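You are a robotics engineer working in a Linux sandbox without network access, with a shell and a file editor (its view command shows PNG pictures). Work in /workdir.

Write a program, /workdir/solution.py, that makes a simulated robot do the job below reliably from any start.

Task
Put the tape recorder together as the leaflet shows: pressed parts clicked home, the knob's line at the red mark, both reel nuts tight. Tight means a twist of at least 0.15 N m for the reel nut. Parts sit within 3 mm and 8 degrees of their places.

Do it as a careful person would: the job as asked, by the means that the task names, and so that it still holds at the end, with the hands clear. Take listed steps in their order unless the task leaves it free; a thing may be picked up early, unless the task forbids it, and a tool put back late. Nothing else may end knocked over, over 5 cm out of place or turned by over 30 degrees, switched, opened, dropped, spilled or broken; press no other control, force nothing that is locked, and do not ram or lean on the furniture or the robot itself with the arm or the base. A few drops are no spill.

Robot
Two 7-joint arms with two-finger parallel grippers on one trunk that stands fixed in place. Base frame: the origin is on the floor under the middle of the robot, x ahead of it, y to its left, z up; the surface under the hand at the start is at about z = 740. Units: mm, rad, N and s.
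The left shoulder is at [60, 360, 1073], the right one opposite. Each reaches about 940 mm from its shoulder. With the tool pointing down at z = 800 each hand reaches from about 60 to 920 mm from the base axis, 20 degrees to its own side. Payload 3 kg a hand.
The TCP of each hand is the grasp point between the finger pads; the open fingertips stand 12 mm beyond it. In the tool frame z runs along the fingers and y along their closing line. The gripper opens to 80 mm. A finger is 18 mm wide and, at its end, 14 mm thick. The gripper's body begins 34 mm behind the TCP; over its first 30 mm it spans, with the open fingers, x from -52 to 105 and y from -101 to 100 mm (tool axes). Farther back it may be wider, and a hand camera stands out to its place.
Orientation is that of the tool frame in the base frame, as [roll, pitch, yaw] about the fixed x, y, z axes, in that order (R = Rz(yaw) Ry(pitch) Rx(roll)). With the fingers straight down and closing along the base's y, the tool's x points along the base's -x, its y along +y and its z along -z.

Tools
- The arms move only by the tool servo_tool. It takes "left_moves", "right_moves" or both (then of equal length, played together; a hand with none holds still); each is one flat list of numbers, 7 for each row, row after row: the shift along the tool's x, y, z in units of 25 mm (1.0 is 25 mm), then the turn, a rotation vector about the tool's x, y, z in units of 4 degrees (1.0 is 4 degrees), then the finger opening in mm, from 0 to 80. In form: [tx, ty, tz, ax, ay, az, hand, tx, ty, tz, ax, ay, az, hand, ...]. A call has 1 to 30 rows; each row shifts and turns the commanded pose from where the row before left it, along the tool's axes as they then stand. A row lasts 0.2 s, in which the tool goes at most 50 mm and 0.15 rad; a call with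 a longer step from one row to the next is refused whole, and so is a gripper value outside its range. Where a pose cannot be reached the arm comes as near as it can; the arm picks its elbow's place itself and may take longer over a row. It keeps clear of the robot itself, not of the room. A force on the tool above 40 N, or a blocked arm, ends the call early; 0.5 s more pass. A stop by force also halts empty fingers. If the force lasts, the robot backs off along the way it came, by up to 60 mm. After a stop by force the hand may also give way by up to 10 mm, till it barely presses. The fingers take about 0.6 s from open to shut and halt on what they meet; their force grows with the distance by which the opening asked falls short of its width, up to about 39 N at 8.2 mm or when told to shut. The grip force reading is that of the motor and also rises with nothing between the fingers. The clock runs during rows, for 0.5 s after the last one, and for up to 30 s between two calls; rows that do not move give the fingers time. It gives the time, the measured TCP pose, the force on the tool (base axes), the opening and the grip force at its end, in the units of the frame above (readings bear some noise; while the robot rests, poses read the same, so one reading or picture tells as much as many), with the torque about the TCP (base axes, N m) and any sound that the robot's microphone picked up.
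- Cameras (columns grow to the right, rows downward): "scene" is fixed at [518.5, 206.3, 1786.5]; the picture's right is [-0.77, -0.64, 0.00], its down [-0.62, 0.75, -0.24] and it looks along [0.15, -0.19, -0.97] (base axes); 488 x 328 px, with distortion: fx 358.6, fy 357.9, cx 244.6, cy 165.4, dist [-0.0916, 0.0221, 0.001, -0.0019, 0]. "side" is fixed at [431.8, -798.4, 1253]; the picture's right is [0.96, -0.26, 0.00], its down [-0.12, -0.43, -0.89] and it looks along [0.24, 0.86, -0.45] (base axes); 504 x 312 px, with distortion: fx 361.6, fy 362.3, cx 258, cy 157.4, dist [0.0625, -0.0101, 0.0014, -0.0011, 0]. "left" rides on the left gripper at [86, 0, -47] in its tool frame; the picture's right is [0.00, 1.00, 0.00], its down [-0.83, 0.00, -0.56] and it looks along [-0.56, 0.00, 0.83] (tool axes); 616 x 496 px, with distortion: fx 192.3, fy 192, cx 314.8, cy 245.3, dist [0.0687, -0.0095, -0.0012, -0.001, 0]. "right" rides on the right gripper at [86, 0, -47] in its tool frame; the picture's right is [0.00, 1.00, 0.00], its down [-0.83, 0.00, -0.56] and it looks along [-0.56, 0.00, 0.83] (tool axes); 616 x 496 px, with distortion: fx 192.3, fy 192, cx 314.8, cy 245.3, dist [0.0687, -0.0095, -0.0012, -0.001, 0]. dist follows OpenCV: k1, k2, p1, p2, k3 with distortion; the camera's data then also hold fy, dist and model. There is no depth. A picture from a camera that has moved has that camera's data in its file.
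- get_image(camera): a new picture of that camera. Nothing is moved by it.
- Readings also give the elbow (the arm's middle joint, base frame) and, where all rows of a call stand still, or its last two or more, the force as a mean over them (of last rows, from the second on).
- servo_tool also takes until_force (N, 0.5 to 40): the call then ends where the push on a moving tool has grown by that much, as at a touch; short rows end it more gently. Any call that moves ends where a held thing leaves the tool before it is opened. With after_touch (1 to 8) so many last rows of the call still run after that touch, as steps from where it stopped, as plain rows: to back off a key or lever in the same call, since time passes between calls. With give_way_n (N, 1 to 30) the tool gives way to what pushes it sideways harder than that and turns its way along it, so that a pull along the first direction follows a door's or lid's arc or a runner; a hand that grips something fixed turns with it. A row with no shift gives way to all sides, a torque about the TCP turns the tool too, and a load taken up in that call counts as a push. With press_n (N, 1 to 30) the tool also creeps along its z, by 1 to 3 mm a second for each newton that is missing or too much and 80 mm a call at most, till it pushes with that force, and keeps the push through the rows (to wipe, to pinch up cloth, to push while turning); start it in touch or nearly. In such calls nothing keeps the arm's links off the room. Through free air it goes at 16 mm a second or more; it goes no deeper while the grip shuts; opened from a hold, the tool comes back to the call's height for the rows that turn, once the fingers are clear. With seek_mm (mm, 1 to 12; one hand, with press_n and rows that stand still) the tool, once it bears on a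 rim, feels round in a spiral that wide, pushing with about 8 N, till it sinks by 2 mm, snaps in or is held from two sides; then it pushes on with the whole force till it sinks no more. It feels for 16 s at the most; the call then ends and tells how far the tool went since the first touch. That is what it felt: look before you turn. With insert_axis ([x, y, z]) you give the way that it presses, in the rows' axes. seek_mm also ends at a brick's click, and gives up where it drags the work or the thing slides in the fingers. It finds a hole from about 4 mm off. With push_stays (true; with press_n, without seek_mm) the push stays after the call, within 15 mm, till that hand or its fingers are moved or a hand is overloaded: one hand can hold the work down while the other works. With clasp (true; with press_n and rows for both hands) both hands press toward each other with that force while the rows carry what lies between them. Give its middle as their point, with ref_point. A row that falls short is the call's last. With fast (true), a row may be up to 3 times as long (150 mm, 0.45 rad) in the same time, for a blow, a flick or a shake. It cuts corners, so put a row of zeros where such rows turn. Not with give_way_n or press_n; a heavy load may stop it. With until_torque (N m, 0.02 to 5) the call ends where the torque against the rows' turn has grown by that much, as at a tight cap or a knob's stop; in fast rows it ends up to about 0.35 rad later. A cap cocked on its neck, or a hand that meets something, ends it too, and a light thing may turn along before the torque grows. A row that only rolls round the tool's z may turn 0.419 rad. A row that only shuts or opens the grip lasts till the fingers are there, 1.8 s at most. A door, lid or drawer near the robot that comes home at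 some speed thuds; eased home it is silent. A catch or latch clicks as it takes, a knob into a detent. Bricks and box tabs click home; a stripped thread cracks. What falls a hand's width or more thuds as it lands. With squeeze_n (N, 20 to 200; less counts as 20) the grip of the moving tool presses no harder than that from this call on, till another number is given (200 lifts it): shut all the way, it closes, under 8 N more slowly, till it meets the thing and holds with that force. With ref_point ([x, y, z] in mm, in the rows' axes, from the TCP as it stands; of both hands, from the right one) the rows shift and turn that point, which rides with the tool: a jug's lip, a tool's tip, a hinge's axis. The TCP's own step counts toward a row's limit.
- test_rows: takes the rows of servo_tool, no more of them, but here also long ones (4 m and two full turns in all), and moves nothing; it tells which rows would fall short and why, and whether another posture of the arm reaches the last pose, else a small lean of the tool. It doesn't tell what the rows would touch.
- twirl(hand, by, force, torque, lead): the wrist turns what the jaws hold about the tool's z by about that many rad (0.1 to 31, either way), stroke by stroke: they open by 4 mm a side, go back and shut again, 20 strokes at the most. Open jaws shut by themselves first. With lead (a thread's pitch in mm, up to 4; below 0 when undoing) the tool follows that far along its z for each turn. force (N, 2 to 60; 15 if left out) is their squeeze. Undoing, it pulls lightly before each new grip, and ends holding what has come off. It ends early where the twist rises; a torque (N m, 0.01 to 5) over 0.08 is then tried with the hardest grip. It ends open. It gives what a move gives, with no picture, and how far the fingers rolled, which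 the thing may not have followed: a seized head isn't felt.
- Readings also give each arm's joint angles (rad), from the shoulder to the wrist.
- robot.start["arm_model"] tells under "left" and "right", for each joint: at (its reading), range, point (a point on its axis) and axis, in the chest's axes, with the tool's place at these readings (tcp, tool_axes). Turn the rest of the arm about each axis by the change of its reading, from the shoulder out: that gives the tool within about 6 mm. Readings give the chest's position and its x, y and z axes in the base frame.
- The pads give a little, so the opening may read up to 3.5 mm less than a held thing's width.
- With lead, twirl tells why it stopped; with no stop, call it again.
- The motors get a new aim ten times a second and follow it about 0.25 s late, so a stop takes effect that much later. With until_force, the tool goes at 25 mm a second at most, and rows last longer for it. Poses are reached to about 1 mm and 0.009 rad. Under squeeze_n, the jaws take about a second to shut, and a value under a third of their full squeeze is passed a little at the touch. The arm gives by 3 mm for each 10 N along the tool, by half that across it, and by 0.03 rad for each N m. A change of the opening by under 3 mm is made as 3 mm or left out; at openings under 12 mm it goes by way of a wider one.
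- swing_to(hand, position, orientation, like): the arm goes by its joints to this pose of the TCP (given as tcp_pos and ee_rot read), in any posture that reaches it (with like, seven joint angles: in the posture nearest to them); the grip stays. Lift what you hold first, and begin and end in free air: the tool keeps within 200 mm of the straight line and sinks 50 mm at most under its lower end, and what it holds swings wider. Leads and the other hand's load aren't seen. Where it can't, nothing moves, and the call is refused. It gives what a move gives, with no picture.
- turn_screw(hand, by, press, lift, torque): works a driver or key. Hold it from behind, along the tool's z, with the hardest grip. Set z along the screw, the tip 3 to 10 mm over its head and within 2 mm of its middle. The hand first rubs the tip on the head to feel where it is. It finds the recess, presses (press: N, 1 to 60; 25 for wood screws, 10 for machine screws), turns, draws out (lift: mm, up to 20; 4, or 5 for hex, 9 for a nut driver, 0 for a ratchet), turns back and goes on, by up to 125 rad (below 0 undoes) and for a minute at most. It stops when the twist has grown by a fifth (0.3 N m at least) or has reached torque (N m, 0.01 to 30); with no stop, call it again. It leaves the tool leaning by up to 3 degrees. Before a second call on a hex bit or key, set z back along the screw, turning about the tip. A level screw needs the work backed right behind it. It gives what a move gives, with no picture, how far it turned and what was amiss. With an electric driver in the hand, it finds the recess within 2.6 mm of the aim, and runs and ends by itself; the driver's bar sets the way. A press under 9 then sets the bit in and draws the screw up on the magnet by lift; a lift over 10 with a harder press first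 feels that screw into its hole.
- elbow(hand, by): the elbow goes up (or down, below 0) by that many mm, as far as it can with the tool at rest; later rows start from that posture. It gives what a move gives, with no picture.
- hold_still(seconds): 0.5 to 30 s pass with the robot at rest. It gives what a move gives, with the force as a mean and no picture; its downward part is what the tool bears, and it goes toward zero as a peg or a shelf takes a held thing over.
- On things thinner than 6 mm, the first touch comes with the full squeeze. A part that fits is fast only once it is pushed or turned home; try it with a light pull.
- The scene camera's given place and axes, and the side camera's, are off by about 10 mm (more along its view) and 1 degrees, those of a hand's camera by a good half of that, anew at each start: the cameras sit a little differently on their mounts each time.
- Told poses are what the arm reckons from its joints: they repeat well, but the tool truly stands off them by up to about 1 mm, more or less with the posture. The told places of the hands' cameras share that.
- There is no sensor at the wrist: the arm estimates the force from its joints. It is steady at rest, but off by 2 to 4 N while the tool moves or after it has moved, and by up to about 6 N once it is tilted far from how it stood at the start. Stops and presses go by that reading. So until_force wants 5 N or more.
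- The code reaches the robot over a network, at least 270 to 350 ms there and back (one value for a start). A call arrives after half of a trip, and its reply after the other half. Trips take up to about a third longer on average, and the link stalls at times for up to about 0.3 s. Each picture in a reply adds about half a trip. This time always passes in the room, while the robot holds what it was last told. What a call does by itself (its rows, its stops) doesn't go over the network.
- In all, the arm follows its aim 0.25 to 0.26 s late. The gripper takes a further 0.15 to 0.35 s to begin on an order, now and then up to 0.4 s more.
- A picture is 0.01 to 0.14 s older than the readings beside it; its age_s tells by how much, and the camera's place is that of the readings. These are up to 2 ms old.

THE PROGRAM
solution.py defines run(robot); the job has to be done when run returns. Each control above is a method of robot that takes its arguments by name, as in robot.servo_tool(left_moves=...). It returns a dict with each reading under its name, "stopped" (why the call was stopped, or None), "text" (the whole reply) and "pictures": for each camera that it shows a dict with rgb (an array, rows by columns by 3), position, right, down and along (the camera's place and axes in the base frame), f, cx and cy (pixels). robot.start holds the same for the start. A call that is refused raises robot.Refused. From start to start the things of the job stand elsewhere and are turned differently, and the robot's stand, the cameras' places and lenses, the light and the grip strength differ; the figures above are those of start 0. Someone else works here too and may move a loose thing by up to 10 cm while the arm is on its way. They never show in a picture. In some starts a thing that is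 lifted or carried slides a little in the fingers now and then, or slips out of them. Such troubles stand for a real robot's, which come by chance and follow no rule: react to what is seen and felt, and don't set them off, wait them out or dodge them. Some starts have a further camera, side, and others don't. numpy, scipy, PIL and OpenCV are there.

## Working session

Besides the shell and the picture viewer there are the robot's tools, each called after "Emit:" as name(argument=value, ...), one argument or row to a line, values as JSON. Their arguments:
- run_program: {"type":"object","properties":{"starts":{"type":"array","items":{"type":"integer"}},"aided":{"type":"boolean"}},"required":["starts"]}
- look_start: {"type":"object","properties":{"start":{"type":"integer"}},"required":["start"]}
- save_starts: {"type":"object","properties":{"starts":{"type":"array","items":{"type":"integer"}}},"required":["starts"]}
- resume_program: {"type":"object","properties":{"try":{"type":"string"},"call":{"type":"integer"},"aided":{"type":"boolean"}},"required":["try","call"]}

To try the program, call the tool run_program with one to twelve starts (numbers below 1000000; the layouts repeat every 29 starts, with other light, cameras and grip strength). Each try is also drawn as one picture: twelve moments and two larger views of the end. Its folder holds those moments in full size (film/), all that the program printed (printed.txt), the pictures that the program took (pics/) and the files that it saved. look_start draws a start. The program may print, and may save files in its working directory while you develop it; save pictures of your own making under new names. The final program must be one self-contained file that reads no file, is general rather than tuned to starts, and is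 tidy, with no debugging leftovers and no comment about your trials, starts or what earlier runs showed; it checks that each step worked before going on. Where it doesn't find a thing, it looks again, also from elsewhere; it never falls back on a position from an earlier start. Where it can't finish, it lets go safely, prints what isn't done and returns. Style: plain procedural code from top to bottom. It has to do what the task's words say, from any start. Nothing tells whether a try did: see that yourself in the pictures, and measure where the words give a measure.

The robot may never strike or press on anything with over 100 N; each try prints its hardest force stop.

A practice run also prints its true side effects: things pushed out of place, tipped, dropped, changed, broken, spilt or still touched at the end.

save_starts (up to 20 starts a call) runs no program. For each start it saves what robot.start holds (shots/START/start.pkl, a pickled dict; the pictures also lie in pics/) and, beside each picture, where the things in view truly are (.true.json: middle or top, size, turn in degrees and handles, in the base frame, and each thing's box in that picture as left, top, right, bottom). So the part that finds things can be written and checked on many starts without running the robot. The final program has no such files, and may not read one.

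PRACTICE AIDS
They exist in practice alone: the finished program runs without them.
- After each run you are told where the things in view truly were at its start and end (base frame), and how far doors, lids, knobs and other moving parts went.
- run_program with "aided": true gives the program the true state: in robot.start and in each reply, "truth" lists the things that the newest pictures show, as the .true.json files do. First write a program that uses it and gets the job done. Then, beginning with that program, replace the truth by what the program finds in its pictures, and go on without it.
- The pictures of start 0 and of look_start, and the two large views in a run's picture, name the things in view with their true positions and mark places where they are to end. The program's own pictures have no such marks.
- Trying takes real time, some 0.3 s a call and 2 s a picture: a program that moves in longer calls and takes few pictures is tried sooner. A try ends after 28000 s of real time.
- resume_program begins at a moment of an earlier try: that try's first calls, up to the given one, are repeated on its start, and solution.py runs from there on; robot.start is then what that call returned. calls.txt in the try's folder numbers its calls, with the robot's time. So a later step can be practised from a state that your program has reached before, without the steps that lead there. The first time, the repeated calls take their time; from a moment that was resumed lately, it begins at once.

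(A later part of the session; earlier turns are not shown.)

View /workdir/dev/m.png

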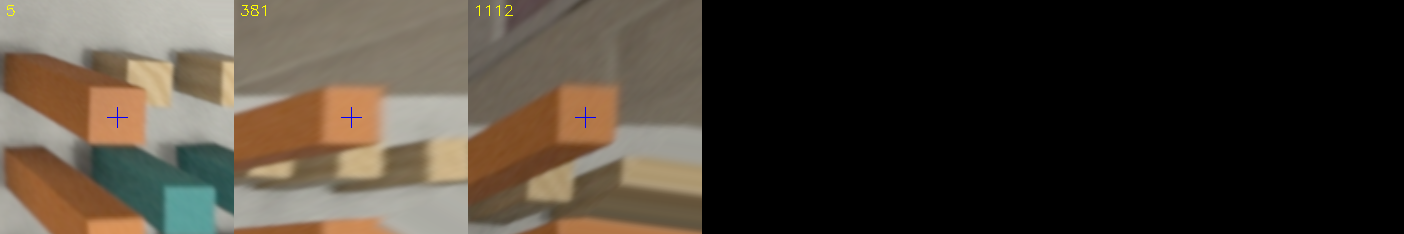

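```bash
cd /workdir && ls -la src dev runs | tail -80 && wc -l src/*.py && cat dev/build.sh && cat dev/trace.py
```

```text
drwxr-xr-x  4 agent agent 4096 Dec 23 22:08 014_start0
drwxr-xr-x  4 agent agent 4096 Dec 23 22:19 015_start0
drwxr-xr-x  4 agent agent 4096 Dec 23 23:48 016_start0
drwxr-xr-x  4 agent agent 4096 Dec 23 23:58 017_start1
drwxr-xr-x  4 agent agent 4096 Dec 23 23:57 017_start10
drwxr-xr-x  4 agent agent 4096 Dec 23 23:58 017_start19
drwxr-xr-x  4 agent agent 4096 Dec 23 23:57 017_start21
drwxr-xr-x  4 agent agent 4096 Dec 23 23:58 017_start22
drwxr-xr-x  4 agent agent 4096 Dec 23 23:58 017_start25
drwxr-xr-x  4 agent agent 4096 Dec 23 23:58 017_start26
drwxr-xr-x  4 agent agent 4096 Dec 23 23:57 017_start27
drwxr-xr-x  4 agent agent 4096 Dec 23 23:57 017_start3
drwxr-xr-x  4 agent agent 4096 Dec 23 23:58 017_start5
drwxr-xr-x  4 agent agent 4096 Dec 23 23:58 017_start7
drwxr-xr-x  4 agent agent 4096 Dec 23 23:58 017_start8
drwxr-xr-x  4 agent agent 4096 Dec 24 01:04 018_start1
drwxr-xr-x  4 agent agent 4096 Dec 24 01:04 018_start3
drwxr-xr-x  4 agent agent 4096 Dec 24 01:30 019_start1
drwxr-xr-x  4 agent agent 4096 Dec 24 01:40 019_start3
drwxr-xr-x  4 agent agent 4096 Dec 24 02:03 020_start5
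drwxr-xr-x  4 agent agent 4096 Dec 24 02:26 021_start5
drwxr-xr-x  4 agent agent 4096 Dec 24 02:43 022_start15
drwxr-xr-x  4 agent agent 4096 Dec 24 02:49 022_start17
drwxr-xr-x  4 agent agent 4096 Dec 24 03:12 022_start2
drwxr-xr-x  4 agent agent 4096 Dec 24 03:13 022_start22
drwxr-xr-x  4 agent agent 4096 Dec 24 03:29 023_start0
drwxr-xr-x  4 agent agent 4096 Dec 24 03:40 023_start10
drwxr-xr-x  4 agent agent 4096 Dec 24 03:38 023_start7
drwxr-xr-x  4 agent agent 4096 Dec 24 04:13 023_start8
drwxr-xr-x  4 agent agent 4096 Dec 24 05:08 024_start0
drwxr-xr-x  4 agent agent 4096 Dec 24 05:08 024_start4
drwxr-xr-x  4 agent agent 4096 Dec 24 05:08 024_start6
drwxr-xr-x  4 agent agent 4096 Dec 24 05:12 024_start7
drwxr-xr-x  4 agent agent 4096 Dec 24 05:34 025_start38
drwxr-xr-x  4 agent agent 4096 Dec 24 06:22 025_start40
drwxr-xr-x  4 agent agent 4096 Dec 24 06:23 025_start41
drwxr-xr-x  4 agent agent 4096 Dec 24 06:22 025_start42
drwxr-xr-x  4 agent agent 4096 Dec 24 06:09 025_start43
drwxr-xr-x  4 agent agent 4096 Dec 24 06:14 025_start45
drwxr-xr-x  4 agent agent 4096 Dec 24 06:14 025_start47
drwxr-xr-x  4 agent agent 4096 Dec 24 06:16 025_start49
drwxr-xr-x  4 agent agent 4096 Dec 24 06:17 025_start52
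drwxr-xr-x  4 agent agent 4096 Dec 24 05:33 025_start54
drwxr-xr-x  4 agent agent 4096 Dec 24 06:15 025_start55
drwxr-xr-x  4 agent agent 4096 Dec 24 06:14 025_start57
drwxr-xr-x  4 agent agent 4096 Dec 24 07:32 026_start38
drwxr-xr-x  4 agent agent 4096 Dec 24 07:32 026_start42
drwxr-xr-x  4 agent agent 4096 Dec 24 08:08 026_start54
drwxr-xr-x  4 agent agent 4096 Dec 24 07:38 026_start63
drwxr-xr-x  4 agent agent 4096 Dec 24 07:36 026_start66
drwxr-xr-x  4 agent agent 4096 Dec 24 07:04 026_start68
drwxr-xr-x  4 agent agent 4096 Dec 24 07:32 026_start70
drwxr-xr-x  4 agent agent 4096 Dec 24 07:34 026_start72
drwxr-xr-x  4 agent agent 4096 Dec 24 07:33 026_start76
drwxr-xr-x  4 agent agent 4096 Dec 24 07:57 026_start78
drwxr-xr-x  4 agent agent 4096 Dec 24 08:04 026_start81
drwxr-xr-x  4 agent agent 4096 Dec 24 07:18 026_start84
drwxr-xr-x  4 agent agent 4096 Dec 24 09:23 027_start107
drwxr-xr-x  4 agent agent 4096 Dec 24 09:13 027_start59
drwxr-xr-x  4 agent agent 4096 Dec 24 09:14 027_start61
drwxr-xr-x  4 agent agent 4096 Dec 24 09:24 027_start65
drwxr-xr-x  4 agent agent 4096 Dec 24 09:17 027_start68
drwxr-xr-x  4 agent agent 4096 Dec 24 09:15 027_start72
drwxr-xr-x  4 agent agent 4096 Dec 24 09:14 027_start76
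drwxr-xr-x  4 agent agent 4096 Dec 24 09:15 027_start79
drwxr-xr-x  4 agent agent 4096 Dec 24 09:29 027_start84
drwxr-xr-x  4 agent agent 4096 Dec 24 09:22 027_start85
drwxr-xr-x  4 agent agent 4096 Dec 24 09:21 027_start92
drwxr-xr-x  4 agent agent 4096 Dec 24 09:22 027_start95

src:
total 108
drwxr-xr-x 2 agent agent  4096 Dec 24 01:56 .
drwxr-xr-x 9 agent agent  4096 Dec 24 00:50 ..
-rw-r--r-- 1 agent agent  1560 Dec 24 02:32 a_head.py
-rw-r--r-- 1 agent agent  9322 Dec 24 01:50 b_cam.py
-rw-r--r-- 1 agent agent 18582 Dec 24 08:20 c_parts.py
-rw-r--r-- 1 agent agent 10067 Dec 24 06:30 d_move.py
-rw-r--r-- 1 agent agent 16596 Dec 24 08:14 e_plan.py
-rw-r--r-- 1 agent agent 32019 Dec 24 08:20 f_job.py
   57 src/a_head.py
  184 src/b_cam.py
  327 src/c_parts.py
  229 src/d_move.py
  277 src/e_plan.py
  657 src/f_job.py
 1731 total
#!/bin/sh
cd /workdir; cat src/[a-z]_*.py dev/trace.py "$@" > solution.py; python -m py_compile solution.py && wc -l solution.py


# ---- development only
import pickle, time
T0 = time.time()
LOG = open('log.txt', 'w'); np.set_printoptions(precision=2, suppress=True, linewidth=200)
def note(*a):
    print('%.0f' % S['now']['time'], *a, file=LOG, flush=True)
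def trace(rows, options):
    r = S['now']; S['calls'] = S.get('calls', 0) + 1
    extra = [l for l in r['text'].split('\n') if not l.startswith(('time', 'left_', 'right_', 'chest', 'left joints', 'right joints', 'stops so', 'truth'))]
    print('   .', r['time'], options or '', *['%s p%s F%s w%s' % (h[0], r[h + '_tcp_pos'], r[h + '_force'], r[h + '_grip_width']) for h in rows], *extra, file=LOG, flush=True)
def look(hand):
    r = S['robot'].get_image(camera=hand); S['truth'] = r.get('truth'); S['npic'] = S.get('npic', 0) + 1
    v = make_view(hand, r['pictures'][hand], S['now'])
    with open('views.pkl', 'ab') as f:
        pickle.dump(dict(t=S['now']['time'], camera=hand, now={k: x for k, x in S['now'].items() if k.startswith(hand)}, truth=S['truth'], mount=dict(S['mount']), white=dict(S['white']), deck=S.get('deck'), decks=dict(S['decks'])), f)
    return v
def snapshot(hand):
    look(hand)
def truth_error(part, pose):
    ts = [t for t in S.get('truth') or [] if t['name'] == part['kind']]
    if not ts: return ''
    t = min(ts, key=lambda t: np.hypot(*(pose[:2] - t['centre'][:2]))); k = part['kind']
    c = np.array(t['centre'][:2]) + (4.5 * heading(t['yaw'] + 90) if k == 'head block' else 0)
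    a = wrap(pose[2] - t['yaw'] - (90 if k in ('speed knob', *REELS) else 0), 0, 120 if k in REELS else 180 if k == 'head cover' else 360) if k in PERIOD else 0
    return 'TRUTH err %s %.1f tilt %s z %s' % ((pose[:2] - c).round(1), a, t['tilt'], t['centre'][2])
def in_hand(part, hold):
    h = hold['hand']; a = S['aim'][h]['yaw'] - hold['turn']
    note('in hand', part['kind'], truth_error(part, np.r_[tcp(h)[:2] - turned(hold['offset'], a), a]), 'expected z', round(bottom_of(hold) + (9 if part['kind'] == 'head block' else KINDS[part['kind']][4] / 2), 1))
def keep():
    S['kept'] = S.get('kept', 0) + 1; note('real', round(time.time() - T0), 'cpu', round(time.process_time()), 'calls', S.get('calls'), 'pics', S.get('npic'))
    pickle.dump({k: v for k, v in S.items() if k not in ('robot', 'now', 'truth', 'survey')}, open('state%d.pkl' % S['kept'], 'wb')); note('keep', S['kept'])
_run = run
def run(robot):
    try:
        _run(robot)
    except Exception:
        import traceback; traceback.print_exc(file=LOG); LOG.flush(); print(traceback.format_exc()[-300:])
```

```bash
cd /workdir && cat src/a_head.py src/b_cam.py
```

```text
"""Assembles the tape recorder. Lengths are in mm and angles in degrees unless a name says otherwise."""
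import cv2
import numpy as np
from scipy import ndimage
from scipy.optimize import least_squares
from scipy.spatial import cKDTree
from scipy.spatial.transform import Rotation

HANDS = ('left', 'right')
SIDE = {'left': 1, 'right': -1}
TABLE_Z = 740.0
DECK_Z = 812.0

# The deck's frame: u runs to the right as seen from its front, v to its back.
CASE = np.array([145.0, 110.0])
PLATE = np.array([140.0, 105.0])
SPINDLES = ((-72, 42), (72, 42))
GUIDE_POSTS = ((-118, -50), (118, -50))
PINCH_POST = (58, -74)
CAPSTAN = (58, -55)
BRASS_PINS = ((-28, -55), (4, -55))
BLOCK_SITE = (-12, -53.6)
COVER_SITE = (-12, -58.2)
KNOB_SHAFT = (-78, -84)
RED_MARK = (-78, -66.6)

S = {}  # everything the program knows: readings, aims, camera corrections, deck, parts


def wrap(angle, near=0.0, period=360.0):
    return near + (angle - near + period / 2) % period - period / 2


def heading(angle):
    return np.array([np.cos(np.radians(angle)), np.sin(np.radians(angle))])


def bearing(vector):
    return np.degrees(np.arctan2(vector[1], vector[0]))


def turned(points, angle):
    c, s = heading(angle)
    return np.asarray(points, float) @ np.array([[c, s], [-s, c]])


def at_height(xy, z):
    xy = np.asarray(xy, float)
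    return np.concatenate([xy, np.broadcast_to(z, xy.shape[:-1])[..., None]], -1)


def from_deck(deck, uv):
    return deck[:2] + turned(uv, deck[2])


def to_deck(deck, xy):
    return turned(np.asarray(xy, float) - deck[:2], -deck[2])


# ---------------------------------------------------------------- cameras

CAMERA_SEAT = np.array([86, 0, -47.3])


def make_view(camera, picture, readings):
    """A picture with its told pose and, for a hand's camera, the pose and opening of that hand."""
    view = dict(camera=camera, told=np.array(picture['position'], float), dist=np.array(picture['dist'], float),
                axes=np.array([picture['right'], picture['down'], picture['along']], float),
                K=np.array([[picture['f'], 0, picture['cx']], [0, picture['fy'], picture['cy']], [0, 0, 1]]),
                rgb=cv2.GaussianBlur(picture['rgb'].astype(np.float32), (0, 0), 0.7) + 6)
    if camera in HANDS:
        view['tcp'], view['tool'] = tool_pose(camera, readings)
        view['opening'] = readings[camera + '_grip_width']
        view['told'] = view['tcp'] + view['tool'] @ CAMERA_SEAT
    return view


def tool_pose(hand, readings):
    return np.array(readings[hand + '_tcp_pos'], float), Rotation.from_euler('xyz', readings[hand + '_ee_rot']).as_matrix()


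def camera_pose(view, mount=None):
    if view['camera'] not in HANDS:
        return view['told'], view['axes']
    mount = S['mount'][view['camera']] if mount is None else mount
    place = view['told'] + mount[:3] @ view['axes']
    return place, Rotation.from_rotvec(mount[3:] / 100).as_matrix().T @ view['axes']


def project(view, points):
    """Pixels of points; those far outside the field of view get a place off the picture."""
    place, axes = camera_pose(view)
    q = (np.asarray(points, float) - place) @ axes.T
    ahead = q[..., 2] > 0.4 * np.linalg.norm(q, axis=-1)
    x, y = (np.where(ahead, q[..., i] / np.maximum(q[..., 2], 1e-6), -2.4) for i in (0, 1))
    k1, k2, p1, p2, k3 = view['dist']
    r2 = x * x + y * y
    scale = np.where(ahead, 1 + r2 * (k1 + r2 * (k2 + r2 * k3)), 1)
    bent = np.stack([x * scale + 2 * p1 * x * y + p2 * (r2 + 2 * x * x), y * scale + p1 * (r2 + 2 * y * y) + 2 * p2 * x * y], -1)
    return bent * np.diag(view['K'])[:2] + view['K'][:2, 2]


def sight_lines(view, pixels):
    flat = cv2.undistortPointsIter(np.asarray(pixels, float).reshape(-1, 1, 2), view['K'], view['dist'], None, None, (3, 40, 1e-8))
    return np.c_[flat.reshape(-1, 2), np.ones(len(flat))]


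def in_sight(view, points):
    """Whether points lie in the picture and are not hidden by the hand's own fingers or body."""
    pixels = project(view, points)
    seen = ((pixels > 2) & (pixels < np.array(view['rgb'].shape[1::-1]) - 3)).all(-1)
    if view['camera'] in HANDS:
        eye, q = ((p - view['tcp']) @ view['tool'] for p in (camera_pose(view)[0], points))
        crossing = eye + (q - eye) * ((eye[0] - 11) / np.maximum(eye[0] - q[..., :1], 1e-6))
        aside, ahead = np.abs(crossing[..., 1]) - view['opening'] / 2, crossing[..., 2]
        hidden = (ahead < 16) & (aside > -1.5) & (aside < 20 + 1.3 * np.maximum(-3 - ahead, 0)) | (ahead < -25)
        seen &= ~((q[..., 0] < 11) & hidden)
    return seen


def sample(image, pixels):
    flat = pixels.reshape(-1, 2).astype(np.float32)
    flat = np.concatenate([flat, np.zeros((-len(flat) % 1000, 2), np.float32)]).reshape(-1, 1000, 2)
    values = cv2.remap(image, flat, None, cv2.INTER_LINEAR, borderMode=cv2.BORDER_REPLICATE)
    return values.reshape(-1, *image.shape[2:])[:pixels[..., 0].size].reshape(pixels.shape[:-1] + image.shape[2:])


def grid(low, high, step):
    return np.stack(np.meshgrid(*(np.arange(a, b + step / 2, step) for a, b in zip(low, high)), indexing='ij'), -1)


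# ---------------------------------------------------------------- the deck

def search_deck(views):
    """Rough pose (x, y, heading of u) of the grey plate anywhere in front of the robot, or None."""
    step = 5.0
    cells = grid((400, -600), (1200, 600), step)
    total, count = np.zeros(cells.shape[:2], np.float32), np.zeros(cells.shape[:2], np.float32)
    for view in views:
        log = np.log(sample(view['rgb'], project(view, at_height(cells, DECK_Z))))
        seen = in_sight(view, at_height(cells, DECK_Z))
        if not seen.any():
            continue
        warmth = log[..., 0] - log[..., 2]
        plate = (warmth < np.percentile(warmth[seen], 80) - 0.3) & (log[..., 2] > np.percentile(log[..., 2][seen], 98) - 0.5)
        total += seen * (2.0 * plate - 1)
        count += seen
    evidence = total / (count + 0.5)
    best = (0.35, None)
    for angle in np.arange(-180, 0, 3.0):
        out = np.max(np.abs(turned(grid((-210, -210), (210, 210), step), -angle)) - PLATE, axis=-1)
        inside, border = out < -5, (out > 5) & (out < 30)
        score = cv2.filter2D(evidence, -1, (inside / inside.sum() - border / border.sum()).astype(np.float32) / 2)
        if score.max() > best[0]:
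            best = (score.max(), np.r_[cells.reshape(-1, 2)[score.argmax()], angle])
    return best[1]


def plate_edges(view, deck, reach):
    """Points of the plate's edges within reach pixels of where they should be: sight line, axis, side, pixels per mm."""
    found = []
    for axis in (0, 1):
        for side in (-1, 1):
            uv = np.zeros((int(PLATE[1 - axis] / 2) - 2, 2))
            uv[:, 1 - axis] = np.linspace(6 - PLATE[1 - axis], PLATE[1 - axis] - 6, len(uv))
            uv[:, axis] = side * PLATE[axis]
            spots = [at_height(from_deck(deck, uv + d), DECK_Z) for d in (0, np.eye(2)[1 - axis], side * np.eye(2)[axis])]
            here, along, out = (project(view, p) for p in spots)
            seen = in_sight(view, spots[0]) & in_sight(view, spots[2])
            if not seen.any():
                continue
            here, along, out = here[seen], (along - here)[seen], (out - here)[seen]
            normal = along[:, ::-1] * [1, -1] / np.linalg.norm(along, axis=1)[:, None]
            gain = (normal * out).sum(1)
            normal *= np.sign(gain)[:, None]
            steps = np.arange(-reach - 2, reach + 2.1, 0.25)
            profile = sample(view['rgb'], here[:, None] + steps[:, None] * normal[:, None]) @ [-0.5, 0, 1]
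            fall = profile[:, :-8] - profile[:, 8:]
            peak = fall[:, 4:-4].argmax(1) + 4
            before, top, after = (fall[np.arange(len(peak)), peak + k] for k in (-3, 0, 3))
            good = (top > 10) & (top > before) & (top > after)
            if good.any():
                offset = steps[peak + 4] + 0.375 * (before - after) / np.minimum(before - 2 * top + after, -1e-6)
                lines = sight_lines(view, (here + offset[:, None] * normal)[good])
                found.append(np.c_[lines, np.tile([axis, side], (len(lines), 1)), np.abs(gain[good])])
    return np.concatenate(found) if found else np.zeros((0, 6))


def edge_errors(view, edges, deck, mount):
    place, axes = camera_pose(view, mount)
    rays = edges[:, :3] @ axes
    uv = to_deck(deck, place[:2] + rays[:, :2] * ((DECK_Z - place[2]) / rays[:, 2])[:, None])
    axis = edges[:, 3].astype(int)
    return (uv[np.arange(len(uv)), axis] * edges[:, 4] - PLATE[axis]) * edges[:, 5]


def calibrate(hand, sets, reaches):
    """Fits the camera's true seat on the hand to sets of (views, deck pose); gives the deck poses and the median error."""
    x = np.concatenate([S['mount'][hand]] + [deck for _, deck in sets])
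    for reach in reaches:
        edges = [(6 + 3 * i, view, plate_edges(view, x[6 + 3 * i:9 + 3 * i], reach))
                 for i, (views, _) in enumerate(sets) for view in views]

        def errors(x):
            return np.concatenate([edge_errors(view, e, x[i:i + 3], x[:6]) for i, view, e in edges] + [x[:6] / 30])

        fit = least_squares(errors, x, loss='cauchy', f_scale=max(0.4, reach / 8))
        x = fit.x
        S['mount'][hand] = x[:6]
    return x[6:].reshape(-1, 3), np.median(np.abs(fit.fun))


def fit_deck(views, deck, reaches):
    """Refines a deck pose; gives None unless edges of both directions bear it out."""
    for reach in reaches:
        edges = [(view, plate_edges(view, deck, reach)) for view in views]

        def errors(x, start=deck):
            return np.concatenate([edge_errors(view, e, x, None) for view, e in edges] + [(x - start) * [0.02, 0.02, 0.05]])

        fit = least_squares(errors, deck, loss='cauchy', f_scale=max(0.4, reach / 8))
        deck = fit.x
    axis = np.concatenate([e[:, 3] for _, e in edges])[np.abs(fit.fun[:-3]) < 0.6]
    return deck if min((axis == 0).sum(), (axis == 1).sum()) >= 15 else None


def balance_white(hand, views, deck):
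    """The grey plate gives the camera's colour cast and its level of brightness."""
    spots = at_height(from_deck(deck, grid(20 - PLATE, PLATE - 20, 10).reshape(-1, 2)), DECK_Z)
    rgb = np.concatenate([sample(v['rgb'], project(v, spots))[in_sight(v, spots)] for v in views])
    S['white'][hand] = (np.median(rgb / rgb[:, 1:2], 0) * np.percentile(rgb[:, 1], 75)).astype(np.float32)


def face_deck(views, deck):
    """The plate's outline fits both ways round; the red mark tells front from back."""
    def redness(pose):
        spots = at_height(from_deck(pose, RED_MARK + grid((-4, -4), (4, 4), 1).reshape(-1, 2)), DECK_Z)
        colours = [sample(v['rgb'], project(v, spots)) for v in views if in_sight(v, spots).all()]
        return max([np.ptp(np.log(c[:, 0] / c[:, 1])) for c in colours], default=0.15)

    return max((deck, deck + [0, 0, 180]), key=redness)
```

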